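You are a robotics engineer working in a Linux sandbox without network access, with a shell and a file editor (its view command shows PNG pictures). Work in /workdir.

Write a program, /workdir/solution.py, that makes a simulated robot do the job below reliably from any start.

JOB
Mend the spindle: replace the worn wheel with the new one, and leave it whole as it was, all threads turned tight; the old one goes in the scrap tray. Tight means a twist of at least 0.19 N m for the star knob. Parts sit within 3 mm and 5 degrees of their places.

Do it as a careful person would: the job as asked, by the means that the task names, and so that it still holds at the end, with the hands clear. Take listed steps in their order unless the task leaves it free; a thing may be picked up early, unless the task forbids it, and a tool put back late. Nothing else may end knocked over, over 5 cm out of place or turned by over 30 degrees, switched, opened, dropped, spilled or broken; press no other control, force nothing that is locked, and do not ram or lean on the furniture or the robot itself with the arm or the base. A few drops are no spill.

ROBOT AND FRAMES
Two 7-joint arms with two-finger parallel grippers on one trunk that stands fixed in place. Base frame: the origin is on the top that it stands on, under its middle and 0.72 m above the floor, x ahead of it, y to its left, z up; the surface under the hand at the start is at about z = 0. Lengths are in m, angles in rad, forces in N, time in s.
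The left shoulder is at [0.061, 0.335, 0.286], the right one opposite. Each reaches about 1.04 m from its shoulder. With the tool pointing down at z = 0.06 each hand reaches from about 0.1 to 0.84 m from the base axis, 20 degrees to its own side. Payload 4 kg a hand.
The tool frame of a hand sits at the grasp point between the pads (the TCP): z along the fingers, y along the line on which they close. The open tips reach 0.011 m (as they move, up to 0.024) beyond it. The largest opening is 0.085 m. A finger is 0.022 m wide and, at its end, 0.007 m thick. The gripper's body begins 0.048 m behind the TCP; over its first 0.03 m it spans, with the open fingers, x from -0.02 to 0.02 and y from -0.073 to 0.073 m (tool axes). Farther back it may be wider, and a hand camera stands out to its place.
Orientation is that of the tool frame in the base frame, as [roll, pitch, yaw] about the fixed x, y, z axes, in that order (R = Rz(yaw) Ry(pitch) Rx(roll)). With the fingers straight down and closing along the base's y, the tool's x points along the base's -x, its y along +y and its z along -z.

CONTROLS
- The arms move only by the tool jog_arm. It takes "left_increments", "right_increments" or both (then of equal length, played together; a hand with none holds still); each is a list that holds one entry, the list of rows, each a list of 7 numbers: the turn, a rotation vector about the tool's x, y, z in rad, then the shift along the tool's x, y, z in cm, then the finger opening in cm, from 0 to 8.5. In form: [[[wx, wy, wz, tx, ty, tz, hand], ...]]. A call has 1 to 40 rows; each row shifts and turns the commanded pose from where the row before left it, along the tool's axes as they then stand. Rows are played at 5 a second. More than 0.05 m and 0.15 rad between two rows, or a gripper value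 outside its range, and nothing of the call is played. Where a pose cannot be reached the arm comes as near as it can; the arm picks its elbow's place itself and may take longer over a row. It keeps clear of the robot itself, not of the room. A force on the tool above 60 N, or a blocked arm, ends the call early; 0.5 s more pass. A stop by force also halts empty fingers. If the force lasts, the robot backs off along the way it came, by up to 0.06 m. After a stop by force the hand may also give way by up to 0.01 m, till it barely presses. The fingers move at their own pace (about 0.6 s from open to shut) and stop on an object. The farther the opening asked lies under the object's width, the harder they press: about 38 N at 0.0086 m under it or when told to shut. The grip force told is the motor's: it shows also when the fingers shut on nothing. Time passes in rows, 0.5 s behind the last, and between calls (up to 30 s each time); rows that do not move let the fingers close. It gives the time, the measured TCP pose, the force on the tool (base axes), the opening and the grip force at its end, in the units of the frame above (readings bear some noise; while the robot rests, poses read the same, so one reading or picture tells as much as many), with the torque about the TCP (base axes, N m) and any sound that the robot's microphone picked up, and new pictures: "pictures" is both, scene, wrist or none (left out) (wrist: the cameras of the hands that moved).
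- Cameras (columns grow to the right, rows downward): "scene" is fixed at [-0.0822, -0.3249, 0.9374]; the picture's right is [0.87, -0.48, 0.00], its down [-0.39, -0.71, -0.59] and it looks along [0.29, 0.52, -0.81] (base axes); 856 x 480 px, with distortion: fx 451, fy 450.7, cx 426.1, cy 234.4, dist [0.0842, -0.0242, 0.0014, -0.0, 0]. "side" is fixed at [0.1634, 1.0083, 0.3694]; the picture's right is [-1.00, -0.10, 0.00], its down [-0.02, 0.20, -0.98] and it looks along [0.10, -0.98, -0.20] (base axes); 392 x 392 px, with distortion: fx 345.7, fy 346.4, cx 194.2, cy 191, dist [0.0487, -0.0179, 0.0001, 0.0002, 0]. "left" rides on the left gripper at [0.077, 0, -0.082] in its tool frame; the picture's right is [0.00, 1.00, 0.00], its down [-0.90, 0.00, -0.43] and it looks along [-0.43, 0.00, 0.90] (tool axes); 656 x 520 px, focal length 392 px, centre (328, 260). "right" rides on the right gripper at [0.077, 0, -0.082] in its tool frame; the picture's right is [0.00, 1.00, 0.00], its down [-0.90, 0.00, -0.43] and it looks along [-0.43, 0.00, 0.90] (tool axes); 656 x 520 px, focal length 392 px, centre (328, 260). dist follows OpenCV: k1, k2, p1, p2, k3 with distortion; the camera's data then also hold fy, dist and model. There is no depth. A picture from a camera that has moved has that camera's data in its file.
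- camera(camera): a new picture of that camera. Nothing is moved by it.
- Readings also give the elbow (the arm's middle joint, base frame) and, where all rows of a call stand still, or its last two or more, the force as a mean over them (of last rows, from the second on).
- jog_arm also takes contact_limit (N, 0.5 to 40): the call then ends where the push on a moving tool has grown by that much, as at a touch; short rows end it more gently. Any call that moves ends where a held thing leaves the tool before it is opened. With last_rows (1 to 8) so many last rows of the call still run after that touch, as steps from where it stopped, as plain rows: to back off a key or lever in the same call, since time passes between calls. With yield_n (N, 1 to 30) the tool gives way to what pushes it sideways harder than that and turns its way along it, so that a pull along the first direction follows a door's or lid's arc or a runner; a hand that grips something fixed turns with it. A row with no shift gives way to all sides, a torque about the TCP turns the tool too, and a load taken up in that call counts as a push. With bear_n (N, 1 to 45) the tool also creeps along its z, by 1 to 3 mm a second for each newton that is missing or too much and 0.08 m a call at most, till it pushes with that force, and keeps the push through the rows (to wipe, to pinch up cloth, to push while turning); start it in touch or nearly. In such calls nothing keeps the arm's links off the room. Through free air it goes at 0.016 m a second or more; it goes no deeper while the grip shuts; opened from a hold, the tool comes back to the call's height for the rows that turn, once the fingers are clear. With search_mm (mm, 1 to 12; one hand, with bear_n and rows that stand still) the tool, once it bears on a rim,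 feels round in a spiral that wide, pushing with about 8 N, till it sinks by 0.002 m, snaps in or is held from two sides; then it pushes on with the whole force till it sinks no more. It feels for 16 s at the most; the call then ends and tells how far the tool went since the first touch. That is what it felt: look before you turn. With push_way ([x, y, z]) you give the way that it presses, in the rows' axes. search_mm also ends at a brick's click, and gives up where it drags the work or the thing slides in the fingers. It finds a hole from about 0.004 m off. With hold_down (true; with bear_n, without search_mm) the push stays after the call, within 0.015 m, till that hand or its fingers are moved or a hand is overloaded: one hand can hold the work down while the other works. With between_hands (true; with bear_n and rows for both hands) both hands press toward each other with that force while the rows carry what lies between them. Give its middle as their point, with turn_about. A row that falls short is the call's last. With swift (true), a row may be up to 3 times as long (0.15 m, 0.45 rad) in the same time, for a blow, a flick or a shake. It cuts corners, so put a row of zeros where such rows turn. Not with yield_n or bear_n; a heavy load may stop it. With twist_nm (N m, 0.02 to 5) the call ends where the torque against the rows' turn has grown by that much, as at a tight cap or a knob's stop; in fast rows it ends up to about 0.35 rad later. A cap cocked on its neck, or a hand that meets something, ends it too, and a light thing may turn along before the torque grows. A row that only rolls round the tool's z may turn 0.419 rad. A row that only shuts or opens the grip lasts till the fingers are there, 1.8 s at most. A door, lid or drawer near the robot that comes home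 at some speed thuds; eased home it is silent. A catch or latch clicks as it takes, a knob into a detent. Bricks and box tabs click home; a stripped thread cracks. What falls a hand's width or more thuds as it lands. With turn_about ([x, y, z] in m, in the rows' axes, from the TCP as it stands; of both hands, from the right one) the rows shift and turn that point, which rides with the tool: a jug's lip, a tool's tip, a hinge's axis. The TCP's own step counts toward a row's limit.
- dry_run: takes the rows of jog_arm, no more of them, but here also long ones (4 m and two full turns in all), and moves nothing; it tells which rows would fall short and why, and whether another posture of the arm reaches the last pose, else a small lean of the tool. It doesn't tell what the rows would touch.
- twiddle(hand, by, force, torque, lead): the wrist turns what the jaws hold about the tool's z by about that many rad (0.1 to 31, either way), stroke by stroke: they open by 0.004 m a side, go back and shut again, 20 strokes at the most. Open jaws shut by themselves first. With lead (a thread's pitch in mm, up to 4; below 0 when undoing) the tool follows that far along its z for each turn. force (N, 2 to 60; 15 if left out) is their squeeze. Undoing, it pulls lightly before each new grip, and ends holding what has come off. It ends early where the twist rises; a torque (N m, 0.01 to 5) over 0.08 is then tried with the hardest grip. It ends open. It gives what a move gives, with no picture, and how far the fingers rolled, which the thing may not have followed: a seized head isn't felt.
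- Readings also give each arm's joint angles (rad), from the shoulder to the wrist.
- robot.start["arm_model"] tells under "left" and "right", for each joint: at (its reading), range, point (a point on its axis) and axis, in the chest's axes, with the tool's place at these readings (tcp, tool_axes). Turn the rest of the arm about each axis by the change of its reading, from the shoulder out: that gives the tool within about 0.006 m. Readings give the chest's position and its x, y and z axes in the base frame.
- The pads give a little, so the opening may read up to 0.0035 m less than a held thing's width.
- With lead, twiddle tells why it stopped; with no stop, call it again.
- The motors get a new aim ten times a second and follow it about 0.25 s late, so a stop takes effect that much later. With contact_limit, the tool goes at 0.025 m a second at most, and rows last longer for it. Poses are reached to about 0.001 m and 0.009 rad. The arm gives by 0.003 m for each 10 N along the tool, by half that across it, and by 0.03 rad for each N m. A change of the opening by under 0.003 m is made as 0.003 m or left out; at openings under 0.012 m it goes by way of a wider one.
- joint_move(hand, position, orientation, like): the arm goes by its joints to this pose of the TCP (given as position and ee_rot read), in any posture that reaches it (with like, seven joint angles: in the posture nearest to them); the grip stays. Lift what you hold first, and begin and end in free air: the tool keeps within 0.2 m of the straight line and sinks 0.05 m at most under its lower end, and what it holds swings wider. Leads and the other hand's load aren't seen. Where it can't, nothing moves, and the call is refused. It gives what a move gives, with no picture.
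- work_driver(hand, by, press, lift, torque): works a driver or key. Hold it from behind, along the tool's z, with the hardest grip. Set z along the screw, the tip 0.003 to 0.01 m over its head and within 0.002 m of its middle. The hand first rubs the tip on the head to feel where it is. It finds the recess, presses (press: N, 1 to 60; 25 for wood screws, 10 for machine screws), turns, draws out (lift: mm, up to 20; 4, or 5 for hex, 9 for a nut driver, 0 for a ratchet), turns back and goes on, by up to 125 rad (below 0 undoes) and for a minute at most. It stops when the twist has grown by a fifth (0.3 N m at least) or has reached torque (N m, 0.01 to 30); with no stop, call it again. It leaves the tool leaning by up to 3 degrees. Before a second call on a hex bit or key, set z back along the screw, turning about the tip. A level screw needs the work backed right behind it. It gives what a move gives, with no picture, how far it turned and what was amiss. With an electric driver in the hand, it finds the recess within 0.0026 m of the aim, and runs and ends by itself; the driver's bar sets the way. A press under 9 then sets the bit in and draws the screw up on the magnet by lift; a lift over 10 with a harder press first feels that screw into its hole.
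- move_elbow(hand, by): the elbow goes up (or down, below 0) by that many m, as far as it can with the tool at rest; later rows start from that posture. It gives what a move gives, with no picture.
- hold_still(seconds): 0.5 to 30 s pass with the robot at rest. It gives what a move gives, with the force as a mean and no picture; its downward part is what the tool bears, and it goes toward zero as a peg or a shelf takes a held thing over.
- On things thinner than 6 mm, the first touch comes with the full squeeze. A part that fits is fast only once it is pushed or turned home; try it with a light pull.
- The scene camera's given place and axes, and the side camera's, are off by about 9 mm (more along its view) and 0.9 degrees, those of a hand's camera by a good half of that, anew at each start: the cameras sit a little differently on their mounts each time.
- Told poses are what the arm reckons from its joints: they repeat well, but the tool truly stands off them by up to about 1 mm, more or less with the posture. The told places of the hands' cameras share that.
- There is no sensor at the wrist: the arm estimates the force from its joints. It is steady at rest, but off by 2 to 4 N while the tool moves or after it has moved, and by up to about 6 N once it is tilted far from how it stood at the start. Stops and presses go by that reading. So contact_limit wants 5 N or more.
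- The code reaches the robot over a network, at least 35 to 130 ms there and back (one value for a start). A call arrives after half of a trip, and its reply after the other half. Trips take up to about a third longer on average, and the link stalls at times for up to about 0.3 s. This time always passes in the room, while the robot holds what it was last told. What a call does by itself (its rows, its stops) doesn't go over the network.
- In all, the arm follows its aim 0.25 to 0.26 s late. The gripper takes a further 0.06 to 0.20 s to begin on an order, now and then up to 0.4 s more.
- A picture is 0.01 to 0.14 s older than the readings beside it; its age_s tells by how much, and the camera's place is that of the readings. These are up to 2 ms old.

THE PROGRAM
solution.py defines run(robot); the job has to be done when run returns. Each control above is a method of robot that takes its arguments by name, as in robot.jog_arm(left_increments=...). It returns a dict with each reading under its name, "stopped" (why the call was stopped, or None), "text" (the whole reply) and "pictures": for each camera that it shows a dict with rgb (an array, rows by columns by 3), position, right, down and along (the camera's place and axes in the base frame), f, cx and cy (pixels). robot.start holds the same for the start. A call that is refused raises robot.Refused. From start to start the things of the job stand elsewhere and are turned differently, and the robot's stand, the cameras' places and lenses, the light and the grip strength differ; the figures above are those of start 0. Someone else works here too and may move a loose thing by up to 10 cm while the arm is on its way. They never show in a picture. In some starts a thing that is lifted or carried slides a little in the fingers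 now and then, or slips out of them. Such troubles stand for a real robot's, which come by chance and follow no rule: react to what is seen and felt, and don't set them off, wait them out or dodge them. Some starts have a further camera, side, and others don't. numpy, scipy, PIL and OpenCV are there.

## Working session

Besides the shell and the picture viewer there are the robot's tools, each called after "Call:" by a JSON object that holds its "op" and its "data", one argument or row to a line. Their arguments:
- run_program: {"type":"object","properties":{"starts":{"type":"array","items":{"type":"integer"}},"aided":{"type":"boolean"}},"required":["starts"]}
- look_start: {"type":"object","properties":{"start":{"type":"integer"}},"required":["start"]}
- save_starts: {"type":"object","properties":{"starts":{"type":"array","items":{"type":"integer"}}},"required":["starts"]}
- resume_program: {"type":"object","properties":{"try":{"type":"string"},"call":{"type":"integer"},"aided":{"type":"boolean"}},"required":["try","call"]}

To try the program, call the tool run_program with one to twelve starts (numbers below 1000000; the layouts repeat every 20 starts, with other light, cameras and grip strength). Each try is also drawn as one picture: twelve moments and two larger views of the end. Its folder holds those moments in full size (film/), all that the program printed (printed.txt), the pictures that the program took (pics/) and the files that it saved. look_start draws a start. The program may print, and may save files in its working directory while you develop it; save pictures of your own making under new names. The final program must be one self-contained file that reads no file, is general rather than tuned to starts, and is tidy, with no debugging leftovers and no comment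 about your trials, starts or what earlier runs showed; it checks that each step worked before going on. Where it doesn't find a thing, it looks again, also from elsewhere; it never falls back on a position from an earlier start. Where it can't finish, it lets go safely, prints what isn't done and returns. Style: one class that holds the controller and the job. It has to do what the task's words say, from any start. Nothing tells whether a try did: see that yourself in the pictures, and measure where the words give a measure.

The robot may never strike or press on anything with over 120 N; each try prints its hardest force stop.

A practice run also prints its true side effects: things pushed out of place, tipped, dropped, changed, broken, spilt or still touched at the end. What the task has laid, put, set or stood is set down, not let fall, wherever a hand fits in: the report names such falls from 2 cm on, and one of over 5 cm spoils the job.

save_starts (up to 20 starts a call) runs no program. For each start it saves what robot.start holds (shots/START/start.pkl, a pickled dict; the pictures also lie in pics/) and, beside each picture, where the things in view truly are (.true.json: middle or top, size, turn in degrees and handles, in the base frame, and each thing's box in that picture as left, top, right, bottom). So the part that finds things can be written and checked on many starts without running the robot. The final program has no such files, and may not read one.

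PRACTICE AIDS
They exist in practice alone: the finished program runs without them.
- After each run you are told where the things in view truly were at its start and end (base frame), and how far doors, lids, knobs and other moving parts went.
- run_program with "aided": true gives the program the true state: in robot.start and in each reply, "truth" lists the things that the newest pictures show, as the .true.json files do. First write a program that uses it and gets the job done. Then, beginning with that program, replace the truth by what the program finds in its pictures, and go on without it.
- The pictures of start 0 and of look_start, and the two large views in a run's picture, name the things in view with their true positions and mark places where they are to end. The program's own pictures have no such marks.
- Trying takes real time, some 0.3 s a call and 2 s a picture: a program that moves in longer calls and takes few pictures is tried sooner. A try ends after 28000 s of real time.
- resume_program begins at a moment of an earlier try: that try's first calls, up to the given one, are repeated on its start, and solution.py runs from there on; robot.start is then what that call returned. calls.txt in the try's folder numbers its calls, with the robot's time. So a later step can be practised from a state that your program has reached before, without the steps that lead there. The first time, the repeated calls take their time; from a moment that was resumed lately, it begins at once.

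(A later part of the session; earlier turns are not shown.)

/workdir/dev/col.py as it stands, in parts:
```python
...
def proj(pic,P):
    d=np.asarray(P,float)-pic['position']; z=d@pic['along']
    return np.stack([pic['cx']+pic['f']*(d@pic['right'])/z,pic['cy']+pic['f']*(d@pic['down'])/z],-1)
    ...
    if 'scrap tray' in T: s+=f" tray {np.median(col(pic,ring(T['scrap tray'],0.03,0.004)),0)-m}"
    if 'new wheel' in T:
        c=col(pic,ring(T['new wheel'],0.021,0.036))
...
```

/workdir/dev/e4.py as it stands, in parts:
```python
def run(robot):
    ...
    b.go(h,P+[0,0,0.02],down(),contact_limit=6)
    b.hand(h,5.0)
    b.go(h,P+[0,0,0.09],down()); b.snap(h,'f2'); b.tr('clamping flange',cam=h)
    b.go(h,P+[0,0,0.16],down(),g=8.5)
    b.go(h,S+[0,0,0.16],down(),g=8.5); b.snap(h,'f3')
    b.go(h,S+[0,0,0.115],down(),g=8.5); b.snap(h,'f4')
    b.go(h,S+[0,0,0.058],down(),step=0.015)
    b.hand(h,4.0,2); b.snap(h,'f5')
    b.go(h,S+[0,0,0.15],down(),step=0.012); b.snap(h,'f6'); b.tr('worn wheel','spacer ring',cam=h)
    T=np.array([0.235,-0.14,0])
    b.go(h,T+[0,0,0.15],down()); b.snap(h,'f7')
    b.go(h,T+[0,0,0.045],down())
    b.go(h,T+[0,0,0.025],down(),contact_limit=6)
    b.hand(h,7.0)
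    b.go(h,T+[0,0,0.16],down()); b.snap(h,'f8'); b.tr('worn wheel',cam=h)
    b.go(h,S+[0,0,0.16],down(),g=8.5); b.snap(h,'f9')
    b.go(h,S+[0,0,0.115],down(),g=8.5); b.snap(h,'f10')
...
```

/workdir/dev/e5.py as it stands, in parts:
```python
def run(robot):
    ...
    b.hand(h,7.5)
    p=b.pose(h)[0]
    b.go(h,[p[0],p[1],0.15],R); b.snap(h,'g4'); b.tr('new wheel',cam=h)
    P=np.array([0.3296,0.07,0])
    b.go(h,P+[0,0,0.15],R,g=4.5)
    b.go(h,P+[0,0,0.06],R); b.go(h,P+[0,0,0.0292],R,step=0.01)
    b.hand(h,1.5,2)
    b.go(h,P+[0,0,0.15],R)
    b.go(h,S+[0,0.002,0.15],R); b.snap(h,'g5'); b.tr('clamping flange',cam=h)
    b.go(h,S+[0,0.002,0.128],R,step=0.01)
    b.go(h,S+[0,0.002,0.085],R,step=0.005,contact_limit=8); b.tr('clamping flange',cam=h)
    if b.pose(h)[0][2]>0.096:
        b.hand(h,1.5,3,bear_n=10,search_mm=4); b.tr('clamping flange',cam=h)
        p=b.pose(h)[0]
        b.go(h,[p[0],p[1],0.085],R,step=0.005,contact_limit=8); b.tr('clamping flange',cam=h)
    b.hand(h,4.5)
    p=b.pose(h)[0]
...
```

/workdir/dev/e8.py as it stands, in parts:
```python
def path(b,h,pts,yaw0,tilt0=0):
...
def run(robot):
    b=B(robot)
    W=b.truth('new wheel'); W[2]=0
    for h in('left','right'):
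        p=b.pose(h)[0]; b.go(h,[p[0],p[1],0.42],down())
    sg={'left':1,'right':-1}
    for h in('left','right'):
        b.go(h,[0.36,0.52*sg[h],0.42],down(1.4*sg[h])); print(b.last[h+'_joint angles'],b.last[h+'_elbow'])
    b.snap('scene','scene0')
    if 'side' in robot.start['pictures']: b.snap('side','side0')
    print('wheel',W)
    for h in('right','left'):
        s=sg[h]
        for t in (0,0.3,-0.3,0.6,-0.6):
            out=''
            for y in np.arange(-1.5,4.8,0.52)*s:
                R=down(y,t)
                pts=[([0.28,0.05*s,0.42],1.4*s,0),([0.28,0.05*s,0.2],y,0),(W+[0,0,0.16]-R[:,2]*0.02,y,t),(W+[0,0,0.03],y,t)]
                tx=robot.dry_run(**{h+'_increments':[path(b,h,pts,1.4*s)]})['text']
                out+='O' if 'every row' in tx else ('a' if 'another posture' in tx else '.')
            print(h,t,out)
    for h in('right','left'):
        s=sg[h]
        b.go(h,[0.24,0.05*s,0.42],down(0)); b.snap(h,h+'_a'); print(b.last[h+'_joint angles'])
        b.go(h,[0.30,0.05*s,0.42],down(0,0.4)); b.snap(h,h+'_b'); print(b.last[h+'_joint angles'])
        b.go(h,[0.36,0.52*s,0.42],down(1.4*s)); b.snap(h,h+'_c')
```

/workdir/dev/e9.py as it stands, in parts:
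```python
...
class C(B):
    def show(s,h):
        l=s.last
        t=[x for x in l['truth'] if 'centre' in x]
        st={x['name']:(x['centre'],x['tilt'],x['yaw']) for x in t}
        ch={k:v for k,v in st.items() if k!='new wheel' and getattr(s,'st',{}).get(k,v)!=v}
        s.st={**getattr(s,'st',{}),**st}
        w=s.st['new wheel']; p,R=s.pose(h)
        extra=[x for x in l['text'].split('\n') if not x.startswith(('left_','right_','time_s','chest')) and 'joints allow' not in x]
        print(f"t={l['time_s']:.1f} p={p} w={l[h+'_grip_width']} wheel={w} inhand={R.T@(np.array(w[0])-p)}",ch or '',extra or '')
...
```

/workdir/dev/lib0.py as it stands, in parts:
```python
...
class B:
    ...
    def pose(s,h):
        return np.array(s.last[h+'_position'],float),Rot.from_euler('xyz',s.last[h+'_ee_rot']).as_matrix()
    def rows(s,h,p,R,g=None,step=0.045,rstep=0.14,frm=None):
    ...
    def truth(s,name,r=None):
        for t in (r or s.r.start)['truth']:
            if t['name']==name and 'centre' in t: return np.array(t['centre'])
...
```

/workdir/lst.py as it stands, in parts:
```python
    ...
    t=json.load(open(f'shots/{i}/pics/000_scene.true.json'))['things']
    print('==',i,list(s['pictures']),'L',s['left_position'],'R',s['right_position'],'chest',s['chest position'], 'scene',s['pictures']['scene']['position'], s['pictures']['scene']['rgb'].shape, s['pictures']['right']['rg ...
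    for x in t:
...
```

```bash
cd /workdir && cat dev/e6.py | head -40; echo ------; cat dev/e7.py | head -30; for r in 007 008 009; do echo == $r; grep -v "^   keys" runs/${r}_start0/printed.txt | sed 's/rot=\[[^]]*\]//;s/gf=[0-9.]*//' | cut -c1-230 | tail -22; done
```

```text
def run(robot):
    b=B(robot)
    h='right'
    def still():
        b.last=robot.hold_still(seconds=1.0); l=b.last
        tr=[t for t in robot.camera(camera=h)['truth'] if t['name']=='star knob'][0]
        print('  still yaw %.3f'%l[h+'_ee_rot'][2],'T',l[h+'_torque'],'F',l[h+'_contact_force'],'w',l[h+'_grip_width'],'knob',tr['yaw'],tr['centre'][2],[x for x in l['text'].split('\n') if not x.startswith(('left_','right','time_s','chest'))])
    still()
    b.jog(h,[[0,0,-0.3,0,0,0,6]]*2); still()
    b.jog(h,[[0,0,0.05,0,0,0,6]]*2); still()
    b.hand(h,2.5,2); still()
    for i in range(14):
        b.last=robot.jog_arm(right_increments=[[[0,0,0.05,0,0,0,2.5]]],pictures='none'); print(b.last['right_torque'],b.last['stopped'],b.last.get('sound')); still()
    b.hand(h,6,2); still()
------
def run(robot):
    b=B(robot)
    h='right'
    def still():
        b.last=robot.hold_still(seconds=0.5); l=b.last
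        tr=[t for t in robot.camera(camera=h)['truth'] if t['name']=='star knob'][0]
        print('  still yaw %.3f'%l[h+'_ee_rot'][2],'Tz',l[h+'_torque'][2],'w',l[h+'_grip_width'],'knob',tr['yaw'],tr['centre'][2],[x for x in l['text'].split('\n') if not x.startswith(('left_','right','time_s','chest'))])
    if robot.start['time_s']<1:
        S=b.truth('star knob'); S[2]=0
        b.go(h,S+[0,0,0.3],down())
        b.go(h,S+[0,0,0.14],down(),g=6.0)
        b.go(h,S+[0,0,0.112],down(),step=0.015)
    else:
        b.jog(h,[[0,0,-0.3,0,0,0,6]]*3)
    b.jog(h,[[0,0,-0.05,0,0,0,6]]*2); still()
    b.hand(h,2.5,2); still()
    for i in range(16):
        b.last=robot.jog_arm(right_increments=[[[0,0,-0.01 if i<12 else -0.1,0,0,0,2.5]]],pictures='none'); still()
    print('forward')
    for i in range(8):
        b.last=robot.jog_arm(right_increments=[[[0,0,0.05,0,0,0,2.5]]],pictures='none'); still()
    for i in range(14):
        b.last=robot.jog_arm(right_increments=[[[0,0,0.015,0,0,0,2.5]]],pictures='none'); still()
    print('back')
    for i in range(16):
        b.last=robot.jog_arm(right_increments=[[[0,0,-0.015,0,0,0,2.5]]],pictures='none'); still()
    b.hand(h,6,2); still()
== 007
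[-0.09, 0.01, 0.39] None None
  still yaw -0.644 T [-0.1, 0.02, 0.35] F [-0.1, 0.8, 3.5] w 0.0408 knob -32.0 0.091 []
[-0.01, 0.03, 0.3] None None
  still yaw -0.694 T [0.01, 0.04, 0.26] F [0.0, 1.0, 2.6] w 0.0403 knob -32.0 0.091 []
[-0.01, -0.01, 0.19] None None
  still yaw -0.752 T [-0.03, -0.02, 0.15] F [0.4, 0.6, 2.1] w 0.0401 knob -32.0 0.091 []
[-0.17, 0.11, 0.48] None None
  still yaw -0.792 T [-0.16, 0.12, 0.43] F [0.3, 2.3, 2.9] w 0.0396 knob -32.0 0.091 []
[-0.11, -0.07, 0.69] None None
  still yaw -0.829 T [-0.09, -0.09, 0.64] F [-4.2, 4.2, 2.4] w 0.0396 knob -32.0 0.091 []
[-0.12, 0.11, 0.84] None None
  still yaw -0.881 T [-0.07, 0.11, 0.81] F [-2.8, 2.6, 3.1] w 0.0401 knob -32.0 0.091 []
[-0.06, 0.01, 0.79] None None
  still yaw -0.934 T [-0.07, 0.02, 0.81] F [-1.2, -1.5, 3.6] w 0.0403 knob -32.0 0.091 []
[-0.02, 0.07, 0.75] None None
  still yaw -0.981 T [-0.05, 0.04, 0.74] F [-1.5, -1.4, 2.9] w 0.0408 knob -32.0 0.091 []
[-0.1, 0.17, 0.73] None None
  still yaw -1.033 T [-0.09, 0.2, 0.71] F [0.3, 1.8, 1.1] w 0.0408 knob -32.0 0.091 []
[-0.28, 0.25, 0.58] None None
  still yaw -1.089 T [-0.32, 0.29, 0.56] F [1.4, 0.9, 1.3] w 0.0408 knob -32.0 0.091 []
t=584.7 right p=[0.1934, 0.0703, 0.1135]  F=[0.4, 1.7, 1.8] T=[-0.18, 0.07, 0.17] w=0.06  stop=None
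  still yaw -1.098 T [-0.18, 0.08, 0.16] F [0.4, 1.7, 1.8] w 0.06 knob -32.0 0.091 []
== 008
  still yaw 0.053 Tz 0.5 w 0.0408 knob -32.0 0.091 []
  still yaw 0.044 Tz 0.56 w 0.0408 knob -32.0 0.091 []
  still yaw 0.022 Tz 0.46 w 0.0408 knob -32.0 0.091 []
back
  still yaw 0.025 Tz 0.01 w 0.0408 knob -32.0 0.091 []
  still yaw 0.026 Tz -0.18 w 0.0408 knob -32.0 0.091 []
  still yaw 0.042 Tz -0.31 w 0.0408 knob -31.0 0.091 []
  still yaw 0.059 Tz -0.21 w 0.0408 knob -30.0 0.091 []
  still yaw 0.072 Tz -0.31 w 0.0408 knob -29.0 0.091 []
  still yaw 0.091 Tz -0.26 w 0.0408 knob -29.0 0.091 []
  still yaw 0.098 Tz -0.31 w 0.0408 knob -29.0 0.091 []
  still yaw 0.115 Tz -0.34 w 0.0408 knob -29.0 0.091 []
  still yaw 0.133 Tz -0.3 w 0.0408 knob -29.0 0.091 []
  still yaw 0.148 Tz -0.26 w 0.0408 knob -29.0 0.091 []
  still yaw 0.159 Tz -0.22 w 0.0408 knob -29.0 0.091 []
  still yaw 0.180 Tz -0.17 w 0.0403 knob -29.0 0.091 []
  still yaw 0.194 Tz -0.15 w 0.0403 knob -29.0 0.091 []
  still yaw 0.211 Tz -0.04 w 0.0403 knob -29.0 0.091 []
  still yaw 0.227 Tz -0.02 w 0.0401 knob -29.0 0.091 []
  still yaw 0.243 Tz -0.05 w 0.0401 knob -29.0 0.091 []
t=648.1 right p=[0.1934, 0.0704, 0.1135]  F=[-0.1, 1.9, 4.3] T=[-0.14, 0.05, -0.03] w=0.06  stop=None
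  still yaw 0.252 Tz -0.02 w 0.06 knob -29.0 0.091 []
== 009
  still yaw -3.086 Tz 0.61 w 0.0408 knob -90.0 0.091 []
  still yaw -3.096 Tz 0.58 w 0.0408 knob -90.0 0.091 []
  still yaw -3.117 Tz 0.59 w 0.0408 knob -90.0 0.091 []
back
  still yaw -3.117 Tz 0.13 w 0.0408 knob -90.0 0.091 []
  still yaw -3.114 Tz -0.16 w 0.0408 knob -90.0 0.091 []
  still yaw -3.098 Tz -0.23 w 0.0408 knob -89.0 0.091 []
  still yaw -3.080 Tz -0.15 w 0.0408 knob -88.0 0.091 []
  still yaw -3.066 Tz -0.16 w 0.0408 knob -88.0 0.091 []
  still yaw -3.051 Tz -0.25 w 0.0408 knob -87.0 0.091 []
  still yaw -3.039 Tz -0.19 w 0.0408 knob -87.0 0.091 []
  still yaw -3.025 Tz -0.16 w 0.0408 knob -86.0 0.091 []
  still yaw -3.009 Tz -0.19 w 0.0408 knob -85.0 0.091 []
  still yaw -2.992 Tz -0.2 w 0.0408 knob -85.0 0.091 []
  still yaw -2.974 Tz -0.17 w 0.0408 knob -84.0 0.091 []
  still yaw -2.962 Tz -0.2 w 0.0408 knob -83.0 0.091 []
  still yaw -2.944 Tz -0.09 w 0.0408 knob -82.0 0.091 []
  still yaw -2.929 Tz -0.07 w 0.0408 knob -82.0 0.091 []
  still yaw -2.920 Tz -0.12 w 0.0408 knob -81.0 0.091 []
  still yaw -2.895 Tz -0.09 w 0.0408 knob -80.0 0.091 []
t=112.0 right p=[0.1928, 0.0698, 0.1117]  F=[0.1, -0.5, 1.8] T=[0.23, 0.12, 0.19] w=0.0595  stop=None
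  still yaw -2.895 Tz 0.17 w 0.0595 knob -80.0 0.091 []
```

```bash
cd /workdir && cat > dev/main.py <<'E'
"""Mend the spindle: take it apart, scrap the worn wheel, fit the new one, screw it tight.

A stance is [x, y, z, yaw, tilt]: the TCP, the heading of the hand's camera side,
and the lean of the fingers about the line on which they close.
"""
from types import SimpleNamespace as Record

import cv2
import numpy as np
from scipy.optimize import least_squares
from scipy.spatial.transform import Rotation

HANDS = ('left', 'right')
UP = np.array([0.0, 0.0, 1.0])
UNSEEN, TABLE, GREY, RED, YELLOW, OTHER = range(6)
TABLE_TINT = np.array([0.19, -0.24])  # log(R/G) and log(B/G) of the table, against grey

# Heights count from a part's underside. seat: where that rests on the spindle; grip: the
# TCP's height; rings: the radius and height of each round edge that shows from above.
KNOB = Record(name='star knob', colour=GREY, height=0.026, radius=0.022, width=0.040,
              seat=0.078, grip=0.034, jaws=0.062, rings=[(0.0115, 0.026), (0.006, 0.026)])
FLANGE = Record(name='clamping flange', colour=YELLOW, height=0.013, radius=0.021, width=0.030,
                seat=0.064, grip=0.0295, jaws=0.050,
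                rings=[(0.015, 0.013), (0.0085, 0.013), (0.021, 0.004)])
WORN = Record(name='worn wheel', colour=GREY, height=0.036, radius=0.027, width=0.054,
              seat=0.028, grip=0.030, jaws=0.085,
              rings=[(0.027, 0.036), (0.016, 0.036), (0.0085, 0.036)])
NEW = Record(**{**vars(WORN), 'name': 'new wheel', 'colour': RED})

SHAFT_TOP = 0.092
THREAD_DEPTH = 0.010
PITCH_MM = 1.75
TIGHT_NM = 0.45
TRAY_FLOOR = 0.004
TRAY_RIM = 0.025
LEAFLET_WIDTH, LEAFLET_DEPTH, LEAFLET_HEIGHT, LEAFLET_SLOPE = 0.42, 0.195, 0.265, 2.0

WIDE_OPEN = 0.085
WRIST_LENGTH = 0.31
HOVER, OVERLOOK, HIGH = 0.15, 0.22, 0.40
TOUCH_N = 8
ATTEMPTS = 8

CELL = 0.0025
GRID = np.stack(np.meshgrid(np.arange(-0.2, 0.8, CELL), np.arange(-0.75, 0.75, CELL),
                            indexing='ij'), axis=-1)


class SpindleMender:
    def __init__(self, robot):
        self.robot = robot
        self.reading = robot.start
        self.opening = {hand: WIDE_OPEN for hand in HANDS}
        self.mount = {hand: np.zeros(6) for hand in HANDS}  # camera corrections: turn, shift
        self.shoulder, self.spin, self.home = {}, {}, {}
        for hand in HANDS:
            model = robot.start['arm_model'][hand]
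            self.shoulder[hand] = np.add(robot.start['chest position'], model['point'][1])
            self.spin[hand] = np.sign(model['axis'][0][2])
        self.hand = self.main = 'right'  # the hand in use, and the one that works the spindle
        self.held = None
        self.table = np.zeros(GRID.shape[:2], bool)  # cells seen bare
        self.top = self.table  # the whole top, with what stands on it
        self.spindle = self.tray = self.leaflet = None
        self.place = {part.name: 'spindle' for part in (KNOB, FLANGE, WORN)}
        self.place[NEW.name] = None
        self.spot = {}  # where loose parts stand

    # ---------------------------------------------------------------- arm motion

    def tool(self):
        turn = Rotation.from_euler('xyz', self.reading[self.hand + '_ee_rot'])
        return np.array(self.reading[self.hand + '_position'], float), turn.as_matrix()

    @staticmethod
    def attitude(stance):
        return Rotation.from_euler('ZXY', [stance[3], np.pi, stance[4]]).as_matrix()

    def polar(self, xy):
        """Bearing and distance of a place from the shoulder."""
        dx, dy = np.subtract(xy[:2], self.shoulder[self.hand][:2])
        return np.arctan2(dy, dx), np.hypot(dx, dy)

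    def stance(self, z=None):
        """The present stance, its yaw unwrapped as the wrist is wound; or at another height."""
        position, axes = self.tool()
        roll = self.spin[self.hand] * self.reading[self.hand + '_joint angles'][6]
        wound = self.polar(position)[0] + roll
        yaw = wound + (np.arctan2(axes[0, 1], -axes[1, 1]) - wound + np.pi) % (2 * np.pi) - np.pi
        return np.array([*position[:2], position[2] if z is None else z, yaw,
                         np.arcsin(axes[2, 0])])

    def sweep(self, start, end, step=0.04):
        """Stances from start to end, in an arc round the shoulder."""
        start, end = np.array(start, float), np.array(end, float)
        first, last = ([*self.polar(stance), *stance[2:]] for stance in (start, end))
        arc = abs(last[0] - first[0]) * max(first[1], last[1])
        length = np.linalg.norm([arc, last[1] - first[1], last[2] - first[2]])
        count = int(max(length / step, np.linalg.norm(end[3:] - start[3:]) / 0.12)) + 1
        way = np.linspace(first, last, count + 1)[1:]
        around = np.stack([np.cos(way[:, 0]), np.sin(way[:, 0])], axis=1)
        way[:, :2] = self.shoulder[self.hand][:2] + way[:, 1:2] * around
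        return list(way)

    def route(self, start, end):
        """Stances that rise from start, cross above everything on the table and sink to end."""
        first, last = np.array(start, float), np.array(end, float)
        first[2], last[2] = max(first[2], HOVER), max(last[2], HOVER)
        across = np.array([first] + self.sweep(first, last))
        heights = across[:, 2] + [max(0.0, 0.015 - self.headroom(s, 0.02)) for s in across]
        across[:, 2] = np.minimum(np.maximum.accumulate(heights),
                                  np.maximum.accumulate(heights[::-1])[::-1])
        corners = [start, *across, end]
        return [stance for a, b in zip(corners, corners[1:])
                if not np.allclose(a, b) for stance in self.sweep(a, b, 0.045)]

    def rows(self, way):
        position, axes = self.tool()
        rows = []
        for stance in way:
            next_axes = self.attitude(stance)
            turn = Rotation.from_matrix(axes.T @ next_axes).as_rotvec()
            shift = axes.T @ (stance[:3] - position)
            rows.append([float(v) for v in (*turn, *shift * 100, self.opening[self.hand] * 100)])
            position, axes = stance[:3], next_axes
        return rows

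    def in_reach(self, stance):
        """A quick test of the wrist's distance from the shoulder."""
        wrist = stance[:3] - WRIST_LENGTH * self.attitude(stance)[:, 2]
        return 0.26 < np.linalg.norm(wrist - self.shoulder[self.hand]) < 0.715

    def can_go(self, *ends):
        """Whether the arm can take the route through these stances."""
        if not all(self.in_reach(end) for end in ends):
            return False
        legs = [self.route(a, b) for a, b in zip([self.stance(), *ends], ends)]
        stride = sum(map(len, legs)) // (40 - len(legs)) + 1
        way = [stance for leg in legs for stance in leg[::-stride][::-1]]
        if not way:
            return True
        try:
            reply = self.robot.dry_run(**{self.hand + '_increments': [self.rows(way)]})
        except self.robot.Refused:
            return False
        return 'fall short' not in reply['text']

    def jog(self, rows, **options):
        """Plays rows; returns why they were stopped, or None."""
        for first in range(0, len(rows), 40):
            self.reading = self.robot.jog_arm(
                **{self.hand + '_increments': [rows[first:first + 40]]}, pictures='none', **options)
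            if self.reading['stopped']:
                return self.reading['stopped']
        return None

    def follow(self, way, **options):
        """Moves along a way that should be free, and checks that the hand got to its end."""
        if way:
            stop = self.jog(self.rows(way), **options)
            if stop or np.linalg.norm(self.tool()[0] - way[-1][:3]) > 0.01:
                raise RuntimeError(f'the {self.hand} hand stopped on its way: {stop or "no reach"}')

    def travel(self, stance):
        self.follow(self.route(self.stance(), stance))

    def shift(self, stance, step=0.03, **options):
        self.follow(self.sweep(self.stance(), stance, step), **options)

    def settle(self, stance):
        """Brings the hand exactly to a stance close by."""
        for _ in range(3):
            position, axes = self.tool()
            askew = Rotation.from_matrix(axes.T @ self.attitude(stance)).magnitude()
            if np.linalg.norm(position - stance[:3]) < 0.0003 and askew < 0.005:
                break
            self.shift(stance, 0.02)

    def lower(self, stance, z, **options):
        """Sinks gently from a stance to z, or till it touches; returns the height reached."""
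        way = self.sweep(self.stance(), [*stance[:2], z, *stance[3:]], 0.005)
        self.jog(self.rows(way), contact_limit=TOUCH_N, **options)
        return self.tool()[0][2]

    def set_jaws(self, opening):
        self.opening[self.hand] = min(opening, WIDE_OPEN)
        self.jog([[0.0] * 6 + [self.opening[self.hand] * 100]] * 2)

    def jaws_hold(self, part):
        return abs(self.reading[self.hand + '_grip_width'] - part.width) < 0.006

    def use(self, hand):
        """Changes hands, with the other one out of the way."""
        if hand != self.hand:
            self.travel(self.home[self.hand])
            self.hand = hand

    def go_home(self):
        """Parks the hand high over the table at its own side, in a posture with room to move."""
        self.shift(self.stance(z=HIGH))
        shoulder = self.shoulder[self.hand]
        side = np.sign(shoulder[1])
        for bearing in side * np.arange(0.6, -0.9, -0.1):
            ahead = np.array([np.cos(bearing), np.sin(bearing)])
            home = np.array([*(shoulder[:2] + 0.3 * ahead), HIGH, bearing, 0.0])
            if self.over_table(home):
                break
        self.home[self.hand] = home
        try:
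            self.reading = self.robot.joint_move(
                hand=self.hand, position=home[:3].tolist(),
                orientation=Rotation.from_matrix(self.attitude(home)).as_euler('xyz').tolist(),
                like=[float(self.spin[self.hand] * bearing), 0.0, 0.0, 1.5, 0.0, 1.6, 0.0])
        except self.robot.Refused:
            self.travel(home)

    # ---------------------------------------------------------------- room for the hand

    def hand_points(self, stance):
        """Points on the underside of the fingers, the gripper and its camera."""
        half = self.held.part.width / 2 if self.held else self.opening[self.hand] / 2
        finger = [(half + 0.007, 0.021), (half + 0.014, -0.005), (half + 0.026, -0.028),
                  (0.073, -0.048), (0.04, -0.048), (0.015, -0.048)]
        points = [(x, side * y, z) for y, z in finger for side in (-1, 1) for x in (-0.013, 0.013)]
        points += [(x, y, z) for y in (-0.045, 0, 0.045) for x, z in
                   [(0.04, -0.065), (0.07, -0.065), (0.105, -0.075), (-0.04, -0.08), (-0.08, -0.1)]]
        return stance[:3] + np.array(points) @ self.attitude(stance).T

    def headroom(self, stance, margin, apart_from=()):
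        """How far the hand stands above the things on the table, these widened by margin."""
        points = self.hand_points(stance)
        columns = [(self.spot[name], 0.027, 0.036) for name in self.spot if name not in apart_from]
        if self.spindle is not None and 'spindle' not in apart_from:
            columns += [(self.spindle, 0.027, 0.104), (self.spindle, 0.075, 0.014)]
        if self.tray is not None and 'tray' not in apart_from:
            columns.append((self.tray.centre, 0.075, TRAY_RIM))
        ground = np.zeros(len(points))
        for centre, radius, height in columns:
            over = np.linalg.norm(points[:, :2] - centre, axis=1) < radius + margin
            ground[over] = np.maximum(ground[over], height)
        if self.leaflet:
            back, aside = ((points[:, :2] - self.leaflet.foot) @ self.leaflet.axes.T).T
            over = (abs(aside) < self.leaflet.half + margin) & (back < LEAFLET_DEPTH + margin)
            ramp = np.minimum(LEAFLET_SLOPE * (back + margin), LEAFLET_HEIGHT + margin)
            ground[over] = np.maximum(ground[over], ramp[over])
        return np.min(points[:, 2] - ground)

    @staticmethod
    def cells(xy):
        index = np.round((np.asarray(xy)[..., :2] - GRID[0, 0]) / CELL).astype(int)
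        return tuple(np.moveaxis(np.clip(index, 0, np.subtract(GRID.shape[:2], 1)), -1, 0))

    @staticmethod
    def inset(mask):
        """For each cell, its distance from the mask's border."""
        return cv2.distanceTransform(mask.astype(np.uint8), cv2.DIST_L2, 5) * CELL

    def over_table(self, stance):
        return np.all(self.inset(self.top)[self.cells(self.hand_points(stance))] > 0.02)

    def stances_at(self, xy, base, offset, tilt, apart_from):
        """Stances that bring the tool's point offset to (xy, base), the roomiest first."""
        ranked = []
        for twist in np.linspace(-2.1, 2.1, 15):
            stance = np.array([*xy, base, self.polar(xy)[0] + twist, tilt])
            stance[:3] -= self.attitude(stance) @ offset
            room = sum(self.headroom(stance, m, apart_from) > 0.001 for m in (0.0, 0.01, 0.025))
            if room and self.in_reach(stance):
                ranked.append((abs(twist) - 3 * room, stance))
        return [stance for _, stance in sorted(ranked, key=lambda entry: entry[0])]

    # ---------------------------------------------------------------- pictures

    def view_of(self, picture):
        """A picture with its camera, each pixel's colour class, and its edges."""
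        rgb = picture['rgb'].astype(np.float32)
        view = Record(origin=np.array(picture['position'], float),
                      axes=np.array([picture[key] for key in ('right', 'down', 'along')], float),
                      focal=np.array([picture['f'], picture.get('fy', picture['f'])]),
                      centre=np.array([picture['cx'], picture['cy']]),
                      dist=picture.get('dist', (0, 0)), mount=np.zeros(6),
                      shade=cv2.GaussianBlur(np.sqrt(rgb), (0, 0), 0.8))
        logs = np.log(cv2.GaussianBlur(rgb, (0, 0), 1.2) + 1)
        tint = logs[..., [0, 2]] - logs[..., [1]]
        # The camera's colour cast is the one under which both grey and the table are common.
        counts = np.histogram2d(*tint[::2, ::2].reshape(-1, 2).T, 200, [(-1, 1)] * 2)[0]
        counts = cv2.GaussianBlur(counts, (0, 0), 2.5)
        paired = counts * np.roll(counts, np.round(-100 * TABLE_TINT).astype(int), axis=(0, 1))
        tint -= (np.array(np.unravel_index(paired.argmax(), paired.shape)) + 0.5) / 100 - 1
        view.colour = np.select(
            [np.linalg.norm(tint - TABLE_TINT, axis=-1) < 0.13, np.linalg.norm(tint, axis=-1) < 0.17,
             tint[..., 1] < -0.48, tint[..., 0] > 0.38], [TABLE, GREY, YELLOW, RED], OTHER)
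        return view

    def look(self):
        """A view from the camera of the hand in use, without the fingers and what they hold."""
        view = self.view_of(self.robot.camera(camera=self.hand)['pictures'][self.hand])
        view.mount = self.mount[self.hand]
        rows, columns = np.indices(view.colour.shape)
        if self.held or self.opening[self.hand] < WIDE_OPEN:
            view.colour[rows > (240 if self.held else 285)] = UNSEEN
        view.colour[(rows > 285) & (abs(columns - view.centre[0]) > 105)] = UNSEEN
        return view

    @staticmethod
    def project(view, points):
        """Pixels of points in the base frame; far off the picture for those outside its view."""
        local = (points - view.origin) @ view.axes.T - view.mount[3:]
        local = local @ Rotation.from_rotvec(view.mount[:3]).as_matrix()
        flat = local[..., :2] / np.maximum(local[..., 2:], 1e-6)
        square = np.minimum(np.sum(flat ** 2, axis=-1, keepdims=True), 1.7)
        flat *= 1 + view.dist[0] * square + view.dist[1] * square ** 2
        return np.clip(flat * view.focal + view.centre, -1e4, 1e4)

    @staticmethod
    def sample(image, pixels, how=cv2.INTER_LINEAR):
        return cv2.remap(image, pixels.astype(np.float32), None, how)

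    def plan(self, view, z):
        """The colour classes of a view, laid on the grid at height z, without the robot's feet
        and the leaflet."""
        colour = view.colour.astype(np.uint8)
        ring = np.stack([np.cos(np.arange(12) / 1.91), np.sin(np.arange(12) / 1.91)], axis=1)
        feet = [(self.shoulder[hand][:2], 0.065) for hand in HANDS] + [((0, 0), 0.06)]
        solids = [[(*xy, h) for xy in centre + radius * ring for h in (0, 0.12)]
                  for centre, radius in feet]
        if self.leaflet:
            solids.append([(*(self.leaflet.foot + [back, aside] @ self.leaflet.axes), h)
                           for aside in np.linspace(-1, 1, 9) * (self.leaflet.half + 0.005)
                           for h in np.linspace(0, LEAFLET_HEIGHT, 9)
                           for back in [h / LEAFLET_SLOPE - 0.005]])
        for solid in solids:
            ahead = np.array(solid)[(solid - view.origin) @ view.axes[2] > 0.03]
            if len(ahead):
                outline = cv2.convexHull(self.project(view, ahead).astype(np.int32))
                cv2.fillConvexPoly(colour, outline, UNSEEN)
        points = np.dstack([GRID, np.full(GRID.shape[:2], z)])
        return self.sample(colour, self.project(view, points), cv2.INTER_NEAREST)

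    @staticmethod
    def patches(mask, trim=3):
        """The connected patches of a mask as arrays of places, the largest first."""
        mask = cv2.morphologyEx(mask.astype(np.uint8), cv2.MORPH_OPEN, np.ones((trim, trim)))
        count, labels, stats, _ = cv2.connectedComponentsWithStats(mask)
        order = sorted(range(1, count), key=lambda k: -stats[k, cv2.CC_STAT_AREA])
        return [GRID[labels == k] for k in order[:12]]

    def note_table(self, view):
        """Adds the bare table that a view shows to the map of the top."""
        for patch in self.patches(self.plan(view, 0.0) == TABLE, 5):
            if len(patch) * CELL ** 2 > 0.01:
                self.table[self.cells(patch)] = True
        if self.table.any():
            outline = cv2.convexHull(np.argwhere(self.table)[:, ::-1].astype(np.int32))
            self.top = cv2.fillConvexPoly(np.zeros(self.table.shape, np.uint8), outline, 1) > 0

    def find_leaflet(self, view):
        """The leaflet leans back from its foot: the edge of the large grey patch that is
        nearest to the robot's working place."""
        grey = (self.plan(view, 0.0) == GREY) & (self.inset(self.top) > 0.03) & ~self.table
        patches = self.patches(grey)
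        if not patches or len(patches[0]) * CELL ** 2 < 0.025:
            return None
        hull = cv2.convexHull(patches[0].astype(np.float32))
        corners = cv2.approxPolyDP(hull, 0.008, True)[:, 0].astype(float)
        edges = [(a, b) for a, b in zip(corners, np.roll(corners, -1, axis=0))
                 if np.linalg.norm(b - a) > 0.15]
        if not edges:
            return None
        a, b = min(edges, key=lambda edge: np.linalg.norm((edge[0] + edge[1]) / 2 - [0.1, 0]))
        length = np.linalg.norm(b - a)
        aside = (b - a) / length
        back = np.array([aside[1], -aside[0]])
        back *= np.sign(back @ (corners.mean(axis=0) - a))
        return Record(foot=(a + b) / 2, axes=np.array([back, aside]), seen=length,
                      half=max(length / 2, LEAFLET_WIDTH - length / 2))

    def find_spindle(self, view):
        """The spindle stands on a grey plate, with the knob's bright ring on top."""
        colour = self.plan(view, 0.01)
        for patch in self.patches((colour == GREY) & (self.inset(self.top) > 0.03)):
            if 0.005 < len(patch) * CELL ** 2 < 0.025:
                found = self.measure(view, KNOB, patch.mean(axis=0), KNOB.seat, 0.04)
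                if found is not None and np.any(
                        self.plan(view, 0.068)[np.linalg.norm(GRID - found[:2], axis=-1) < 0.03]
                        == YELLOW):
                    return found[:2]
        return None

    def find_tray(self, view):
        for patch in self.patches(self.plan(view, TRAY_RIM) == YELLOW)[:2]:
            centre, size, angle = cv2.minAreaRect(patch.astype(np.float32))
            if 0.10 < min(size) < 0.135 and 0.12 < max(size) < 0.155:
                axes = Rotation.from_euler('z', angle, degrees=True).as_matrix()[:2, :2].T
                return Record(centre=np.array(centre), axes=axes, half=np.array(size) / 2)
        return None

    def find_loose(self, view, part):
        """The place of a part that lies somewhere on the table, or None."""
        colour = self.plan(view, part.height / 2)
        for patch in self.patches((colour == part.colour) & (self.inset(self.top) > 0.01)):
            centre, size, _ = cv2.minAreaRect(patch.astype(np.float32))
            others = [xy for name, xy in self.spot.items() if name != part.name]
            others += [] if self.spindle is None else [self.spindle]
            if (1.0 < max(size) / part.radius < 3.4 and min(size) > 0.6 * part.radius
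                    and all(np.linalg.norm(xy - centre) > 0.045 for xy in others)):
                return np.array(centre)
        return None

    # ---------------------------------------------------------------- fitting round edges

    def outline(self, view, part, bases, axes):
        """Pixels and normals along a part's rings, for each of several poses."""
        first = np.cross(axes, [0.6, 0.8, 0.01])
        first /= np.linalg.norm(first, axis=-1, keepdims=True)
        angles = np.linspace(0, 2 * np.pi, 36, endpoint=False)[:, None]
        spokes = np.cos(angles) * first[:, None] + np.sin(angles) * np.cross(axes, first)[:, None]
        pixels = np.stack([self.project(view, (bases + height * axes)[:, None] + radius * spokes)
                           for radius, height in part.rings], axis=1)
        along = np.roll(pixels, 1, axis=2) - np.roll(pixels, -1, axis=2)
        normals = along[..., ::-1] * [1, -1] / (np.linalg.norm(along, axis=-1)[..., None] + 1e-9)
        return pixels.reshape(len(bases), -1, 2), normals.reshape(len(bases), -1, 2)

    def edges_near(self, view, pixels, normals):
        """The clearest edge across the outline near each of its points, and whether there is one."""
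        steps = np.arange(-4, 4.1, 0.5)
        profile = self.sample(view.shade, pixels[:, None] + steps[:, None] * normals[:, None])
        slope = np.linalg.norm(profile[:, 2:] - profile[:, :-2], axis=-1)
        steps = steps[1:-1]
        best = np.clip(np.argmax(slope * np.exp(-(steps / 3.5) ** 2), axis=1), 1, len(steps) - 2)
        before, peak, after = (slope[np.arange(len(best)), best + k] for k in (-1, 0, 1))
        fine = np.clip(0.5 * (before - after) / np.minimum(before - 2 * peak + after, -1e-6), -1, 1)
        inside = np.all((pixels > 5) & (pixels < np.subtract(view.shade.shape[1::-1], 6)), axis=1)
        return pixels + (steps[best] + 0.5 * fine)[:, None] * normals, inside & (peak > 0.25)

    def fit(self, view, part, pose_of, guesses, spread):
        """Picks the best of the guessed parameters of a part's pose and refines them on its edges.

        spread says how far each may stray from the middle guess where the picture leaves it open.
        """
        smooth = cv2.GaussianBlur(view.shade, (0, 0), 1.0)
        dx, dy = (cv2.Sobel(smooth, cv2.CV_32F, *order) / 8 for order in ((1, 0), (0, 1)))
        xx, yy, xy = (np.sum(a * b, axis=-1) for a, b in ((dx, dx), (dy, dy), (dx, dy)))
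        lean = np.dstack([xx - yy, 2 * xy]) / (xx + yy + 0.05)[..., None]
        pixels, normals = self.outline(view, part, *pose_of(guesses))
        doubled = np.stack([normals[..., 0] ** 2 - normals[..., 1] ** 2,
                            2 * normals[..., 0] * normals[..., 1]], axis=-1)
        values = guesses[np.argmax(np.sum(self.sample(lean, pixels) * doubled, axis=(1, 2)))]
        expected = np.median(guesses, axis=0)

        def traced(values):
            return [a[0] for a in self.outline(view, part, *pose_of(values[None]))]

        def gaps(values):
            return np.sum((traced(values)[0] - edges) * normals, axis=1)

        for _ in range(4):
            pixels, normals = traced(values)
            edges, clear = self.edges_near(view, pixels, normals)
            values = least_squares(
                lambda v: np.concatenate([gaps(v)[clear], (v - expected) / spread]),
                values, loss='cauchy', f_scale=0.6, x_scale=spread).x
        good = clear & (abs(gaps(values)) < 1.0)
        return Record(values=values, share=good.mean(), edges=edges, normals=normals, good=good)

    @staticmethod
    def upright(places):
        return places, np.tile(UP, (len(places), 1))

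    @staticmethod
    def lattice(*axes):
        return np.stack(np.meshgrid(*axes, indexing='ij'), axis=-1).reshape(-1, len(axes))

    def fit_upright(self, view, part, xy, base, within, height_spread=1e-4):
        step = 1.5 * np.linalg.norm([*xy, base] - view.origin) / view.focal[0]
        across = np.linspace(-within, within, 2 * int(within / step) + 1)
        guesses = self.lattice(across + xy[0], across + xy[1], [base])
        return self.fit(view, part, self.upright, guesses, np.array([0.1, 0.1, height_spread]))

    def measure(self, view, part, xy, base, within, height_spread=1e-4):
        """The underside's middle of an upright part near xy, or None if it isn't there."""
        fit = self.fit_upright(view, part, xy, base, within, height_spread)
        return fit.values if fit.share > 0.55 else None

    def measure_held(self):
        """Checks that the part is still in the fingers, and how it sits there."""
        held = self.held
        if not self.jaws_hold(held.part):
            raise RuntimeError(f'the {held.part.name} has left the fingers')
        position, axes = self.tool()

        def pose_of(values):
            x, z, tilt = values.T
            return (position + np.stack([x, 0 * x, z], axis=1) @ axes.T,
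                    np.stack([np.sin(tilt), 0 * x, -np.cos(tilt)], axis=1) @ axes.T)

        view = self.look()
        for scale in (1, 3):
            guesses = self.lattice(held.offset[0] + scale * np.linspace(-0.005, 0.005, 21),
                                   held.offset[2] + scale * np.linspace(-0.005, 0.005, 15),
                                   held.tilt + scale * np.linspace(-0.15, 0.15, 7))
            fit = self.fit(view, held.part, pose_of, guesses, np.array([0.01, 0.01, 0.05]))
            if fit.share > 0.55:
                held.offset, held.tilt = np.array([fit.values[0], 0, fit.values[1]]), fit.values[2]
                return True
        return False

    # ---------------------------------------------------------------- finding things

    def lookouts(self):
        """Views of the table from high up, from one place after another."""
        for hand in sorted(HANDS, key=lambda hand: hand != self.hand):
            self.use(hand)
            side = np.sign(self.shoulder[hand][1])
            for x, y, yaw, tilt in [(0.28, 0, 3.14, 0), (0.34, 0, 3.14, 0.35), (0.3, -0.17, 2.6, 0.2),
                                    (0.35, 0.25, 2.0, 0.2), (0.25, -0.05, 1.6, 0.0)]:
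                stance = np.array([x, side * y, HIGH, -side * yaw, tilt])
                if self.over_table(stance) and self.can_go(stance):
                    self.travel(stance)
                    yield self.look()

    def survey(self):
        """Finds the leaflet, the spindle, the tray and the new wheel."""
        views = []
        for view in self.lookouts():
            views.append(view)
            self.leaflet = None
            self.note_table(view)
            if len(views) < 2:
                continue
            leaflets = [found for found in map(self.find_leaflet, views) if found]
            self.leaflet = max(leaflets, key=lambda found: found.seen, default=None)
            self.spindle = self.first_in(views, self.find_spindle)
            self.tray = self.first_in(views, self.find_tray)
            wheel = self.first_in(views, lambda view: self.find_loose(view, NEW))
            if all(found is not None for found in (self.spindle, self.tray, wheel)):
                self.put_on_map(NEW, wheel)
                return
        raise RuntimeError('the spindle, the tray or the new wheel is nowhere to be seen')

    @staticmethod
    def first_in(views, finder):
        return next((found for found in map(finder, views) if found is not None), None)

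    def put_on_map(self, part, xy):
        self.spot[part.name] = np.array(xy[:2])
        inside = self.tray and np.all(abs(self.tray.axes @ (xy[:2] - self.tray.centre))
                                      < self.tray.half - 0.015)
        self.place[part.name] = 'tray' if inside else 'table'

    def choose_main_hand(self):
        """The hand that is best placed for the spindle, and if possible for the tray and wheel."""
        def awkwardness(hand):
            far = [np.linalg.norm(xy - self.shoulder[hand][:2])
                   for xy in (self.spindle, self.tray.centre, self.spot[NEW.name])]
            return (abs(far[0] - 0.42) + 5 * (not 0.29 < far[0] < 0.6)
                    + sum(not 0.27 < distance < 0.66 for distance in far[1:]))
        self.main = min(HANDS, key=awkwardness)

    def calibrate(self):
        """Views the knob from several sides, to find both the spindle's axis and how the camera
        really sits on the hand."""
        self.use(self.main)
        bearing = self.polar(self.spindle)[0]
        sightings = []
        for z, twist, aside in [(0.20, 0, 0), (0.17, -1.6, 0.03), (0.135, -1.6, 0), (0.17, 1.6, -0.03),
                                (0.135, 1.6, 0), (0.135, 0, 0)]:
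            stance = np.array([*self.spindle, z, bearing + twist, 0.0])
            stance[:3] += aside * self.attitude(stance)[:, 1]
            if not self.can_go(stance):
                continue
            self.travel(stance)
            view = self.look()
            fit = self.fit_upright(view, KNOB, self.spindle, KNOB.seat, 0.018, 0.01)
            if fit.share > 0.55:
                sightings.append((view, fit))
        if len(sightings) < 4:
            raise RuntimeError('the star knob could not be made out')
        spread = np.array([0.01] * 3 + [0.005] * 3 + [0.1, 0.1, 0.001])
        expected = np.array([0] * 6 + [*self.spindle, KNOB.seat])

        def gaps(values):
            parts = [(values - expected) / spread]
            for view, fit in sightings:
                view.mount = values[:6]
                pixels = self.outline(view, KNOB, *self.upright(values[None, 6:]))[0][0]
                parts.append(0.3 * np.sum((pixels - fit.edges) * fit.normals, axis=1)[fit.good])
            return np.concatenate(parts)

        values = least_squares(gaps, expected, x_scale=spread).x
        self.mount[self.hand], self.spindle = values[:6], values[6:8]

    def at_spindle(self, z):
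        """The hand straight over the spindle's axis, turned as it is."""
        stance = self.stance()
        bearing = self.polar(self.spindle)[0]
        twist = np.clip(stance[3] - self.polar(stance)[0], -1.6, 1.6)
        return np.array([*self.spindle, z, bearing + twist, 0.0])

    def height_on_spindle(self, part):
        """How far above its seat a part sits on the spindle, or None if it isn't on it."""
        self.use(self.main)
        self.travel(self.at_spindle(HOVER))
        guesses = self.lattice([0.0], [0.0], np.arange(-0.003, 0.02, 0.0005))
        guesses += [*self.spindle, part.seat]
        view = self.look()
        fit = self.fit(view, part, self.upright, guesses, np.array([0.001, 0.001, 0.1]))
        rim = np.linalg.norm(GRID - self.spindle, axis=-1) < part.radius
        coloured = np.mean(self.plan(view, fit.values[2] + part.height)[rim] == part.colour)
        if fit.share > 0.5 and coloured > 0.3 and np.linalg.norm(fit.values[:2] - self.spindle) < 0.003:
            return fit.values[2] - part.seat
        return None

    def search(self, part):
        """Looks for a part that isn't where it was expected."""
        self.spot.pop(part.name, None)
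        self.set_jaws(WIDE_OPEN)
        if self.place[part.name] != 'table' and self.height_on_spindle(part) is not None:
            self.place[part.name] = 'spindle'
            return
        for view in self.lookouts():
            self.tray = self.find_tray(view) or self.tray
            xy = self.find_loose(view, part)
            if xy is not None:
                self.put_on_map(part, xy)
                return
        raise RuntimeError(f'the {part.name} is nowhere to be seen')

    # ---------------------------------------------------------------- taking parts

    @staticmethod
    def grip_offset(part, tilt):
        """Where a part's underside lies in the tool frame when it is gripped at this tilt."""
        below = part.grip - 0.016 + 0.008 * abs(np.sin(tilt))
        return np.array([-below * np.sin(tilt), 0.0, 0.016 + below * np.cos(tilt)])

    def base_height(self, part):
        return {'spindle': part.seat, 'tray': TRAY_FLOOR, 'table': 0.0}[self.place[part.name]]

    def plan_grip(self, part, barred):
        """Picks a hand and a stance for a loose part: straight down and the main hand if it can."""
        xy = self.spot[part.name]
        for tilts in [(0.0,), (0.3, -0.3), (0.6, -0.6)]:
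            for hand in sorted(HANDS, key=lambda hand: hand != self.main):
                for tilt in tilts:
                    if (hand, tilt) in barred:
                        continue
                    active, self.hand = self.hand, hand
                    self.opening[hand] = part.jaws
                    stances = self.stances_at(xy, self.base_height(part), self.grip_offset(part, tilt),
                                              tilt, (part.name, self.place[part.name]))
                    self.hand = active
                    for stance in stances:
                        self.use(hand)
                        if self.can_go(stance):
                            return stance
        raise RuntimeError(f'no hand can get at the {part.name}')

    def approach_loose(self, part, barred):
        """Brings the open fingers just over a loose part, following it if it has been moved."""
        for _ in range(4):
            stance = self.plan_grip(part, barred)
            base = self.base_height(part)
            for rise, within in [(HOVER - stance[2], 0.022), (part.height + 0.002, 0.008)]:
                (self.travel if within > 0.01 else self.shift)(stance + [0, 0, rise, 0, 0])
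                view = self.look()
                found = self.measure(view, part, self.spot[part.name], base, within)
                if found is None:
                    xy = self.find_loose(view, part)
                    found = xy if xy is None else self.measure(view, part, xy, base, 0.02)
                if found is None:
                    raise RuntimeError(f'the {part.name} is not where it was')
                moved = found[:2] - self.spot[part.name]
                stance[:2] += moved
                self.put_on_map(part, found)
                if np.linalg.norm(moved) > within:
                    break
            else:
                self.settle(stance + [0, 0, rise, 0, 0])
                return stance
        raise RuntimeError(f'the {part.name} does not stay put')

    def take(self, part, barred):
        """Grips a part where it is and lifts it clear."""
        if self.place[part.name] == 'spindle':
            self.use(self.main)
            self.opening[self.hand] = part.jaws
            stance = self.at_spindle(part.seat + part.grip)
            self.travel(stance + [0, 0, part.height + 0.002, 0, 0])
            self.settle(stance + [0, 0, part.height + 0.002, 0, 0])
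        else:
            stance = self.approach_loose(part, barred)
        if self.lower(stance, stance[2]) > stance[2] + 0.003:
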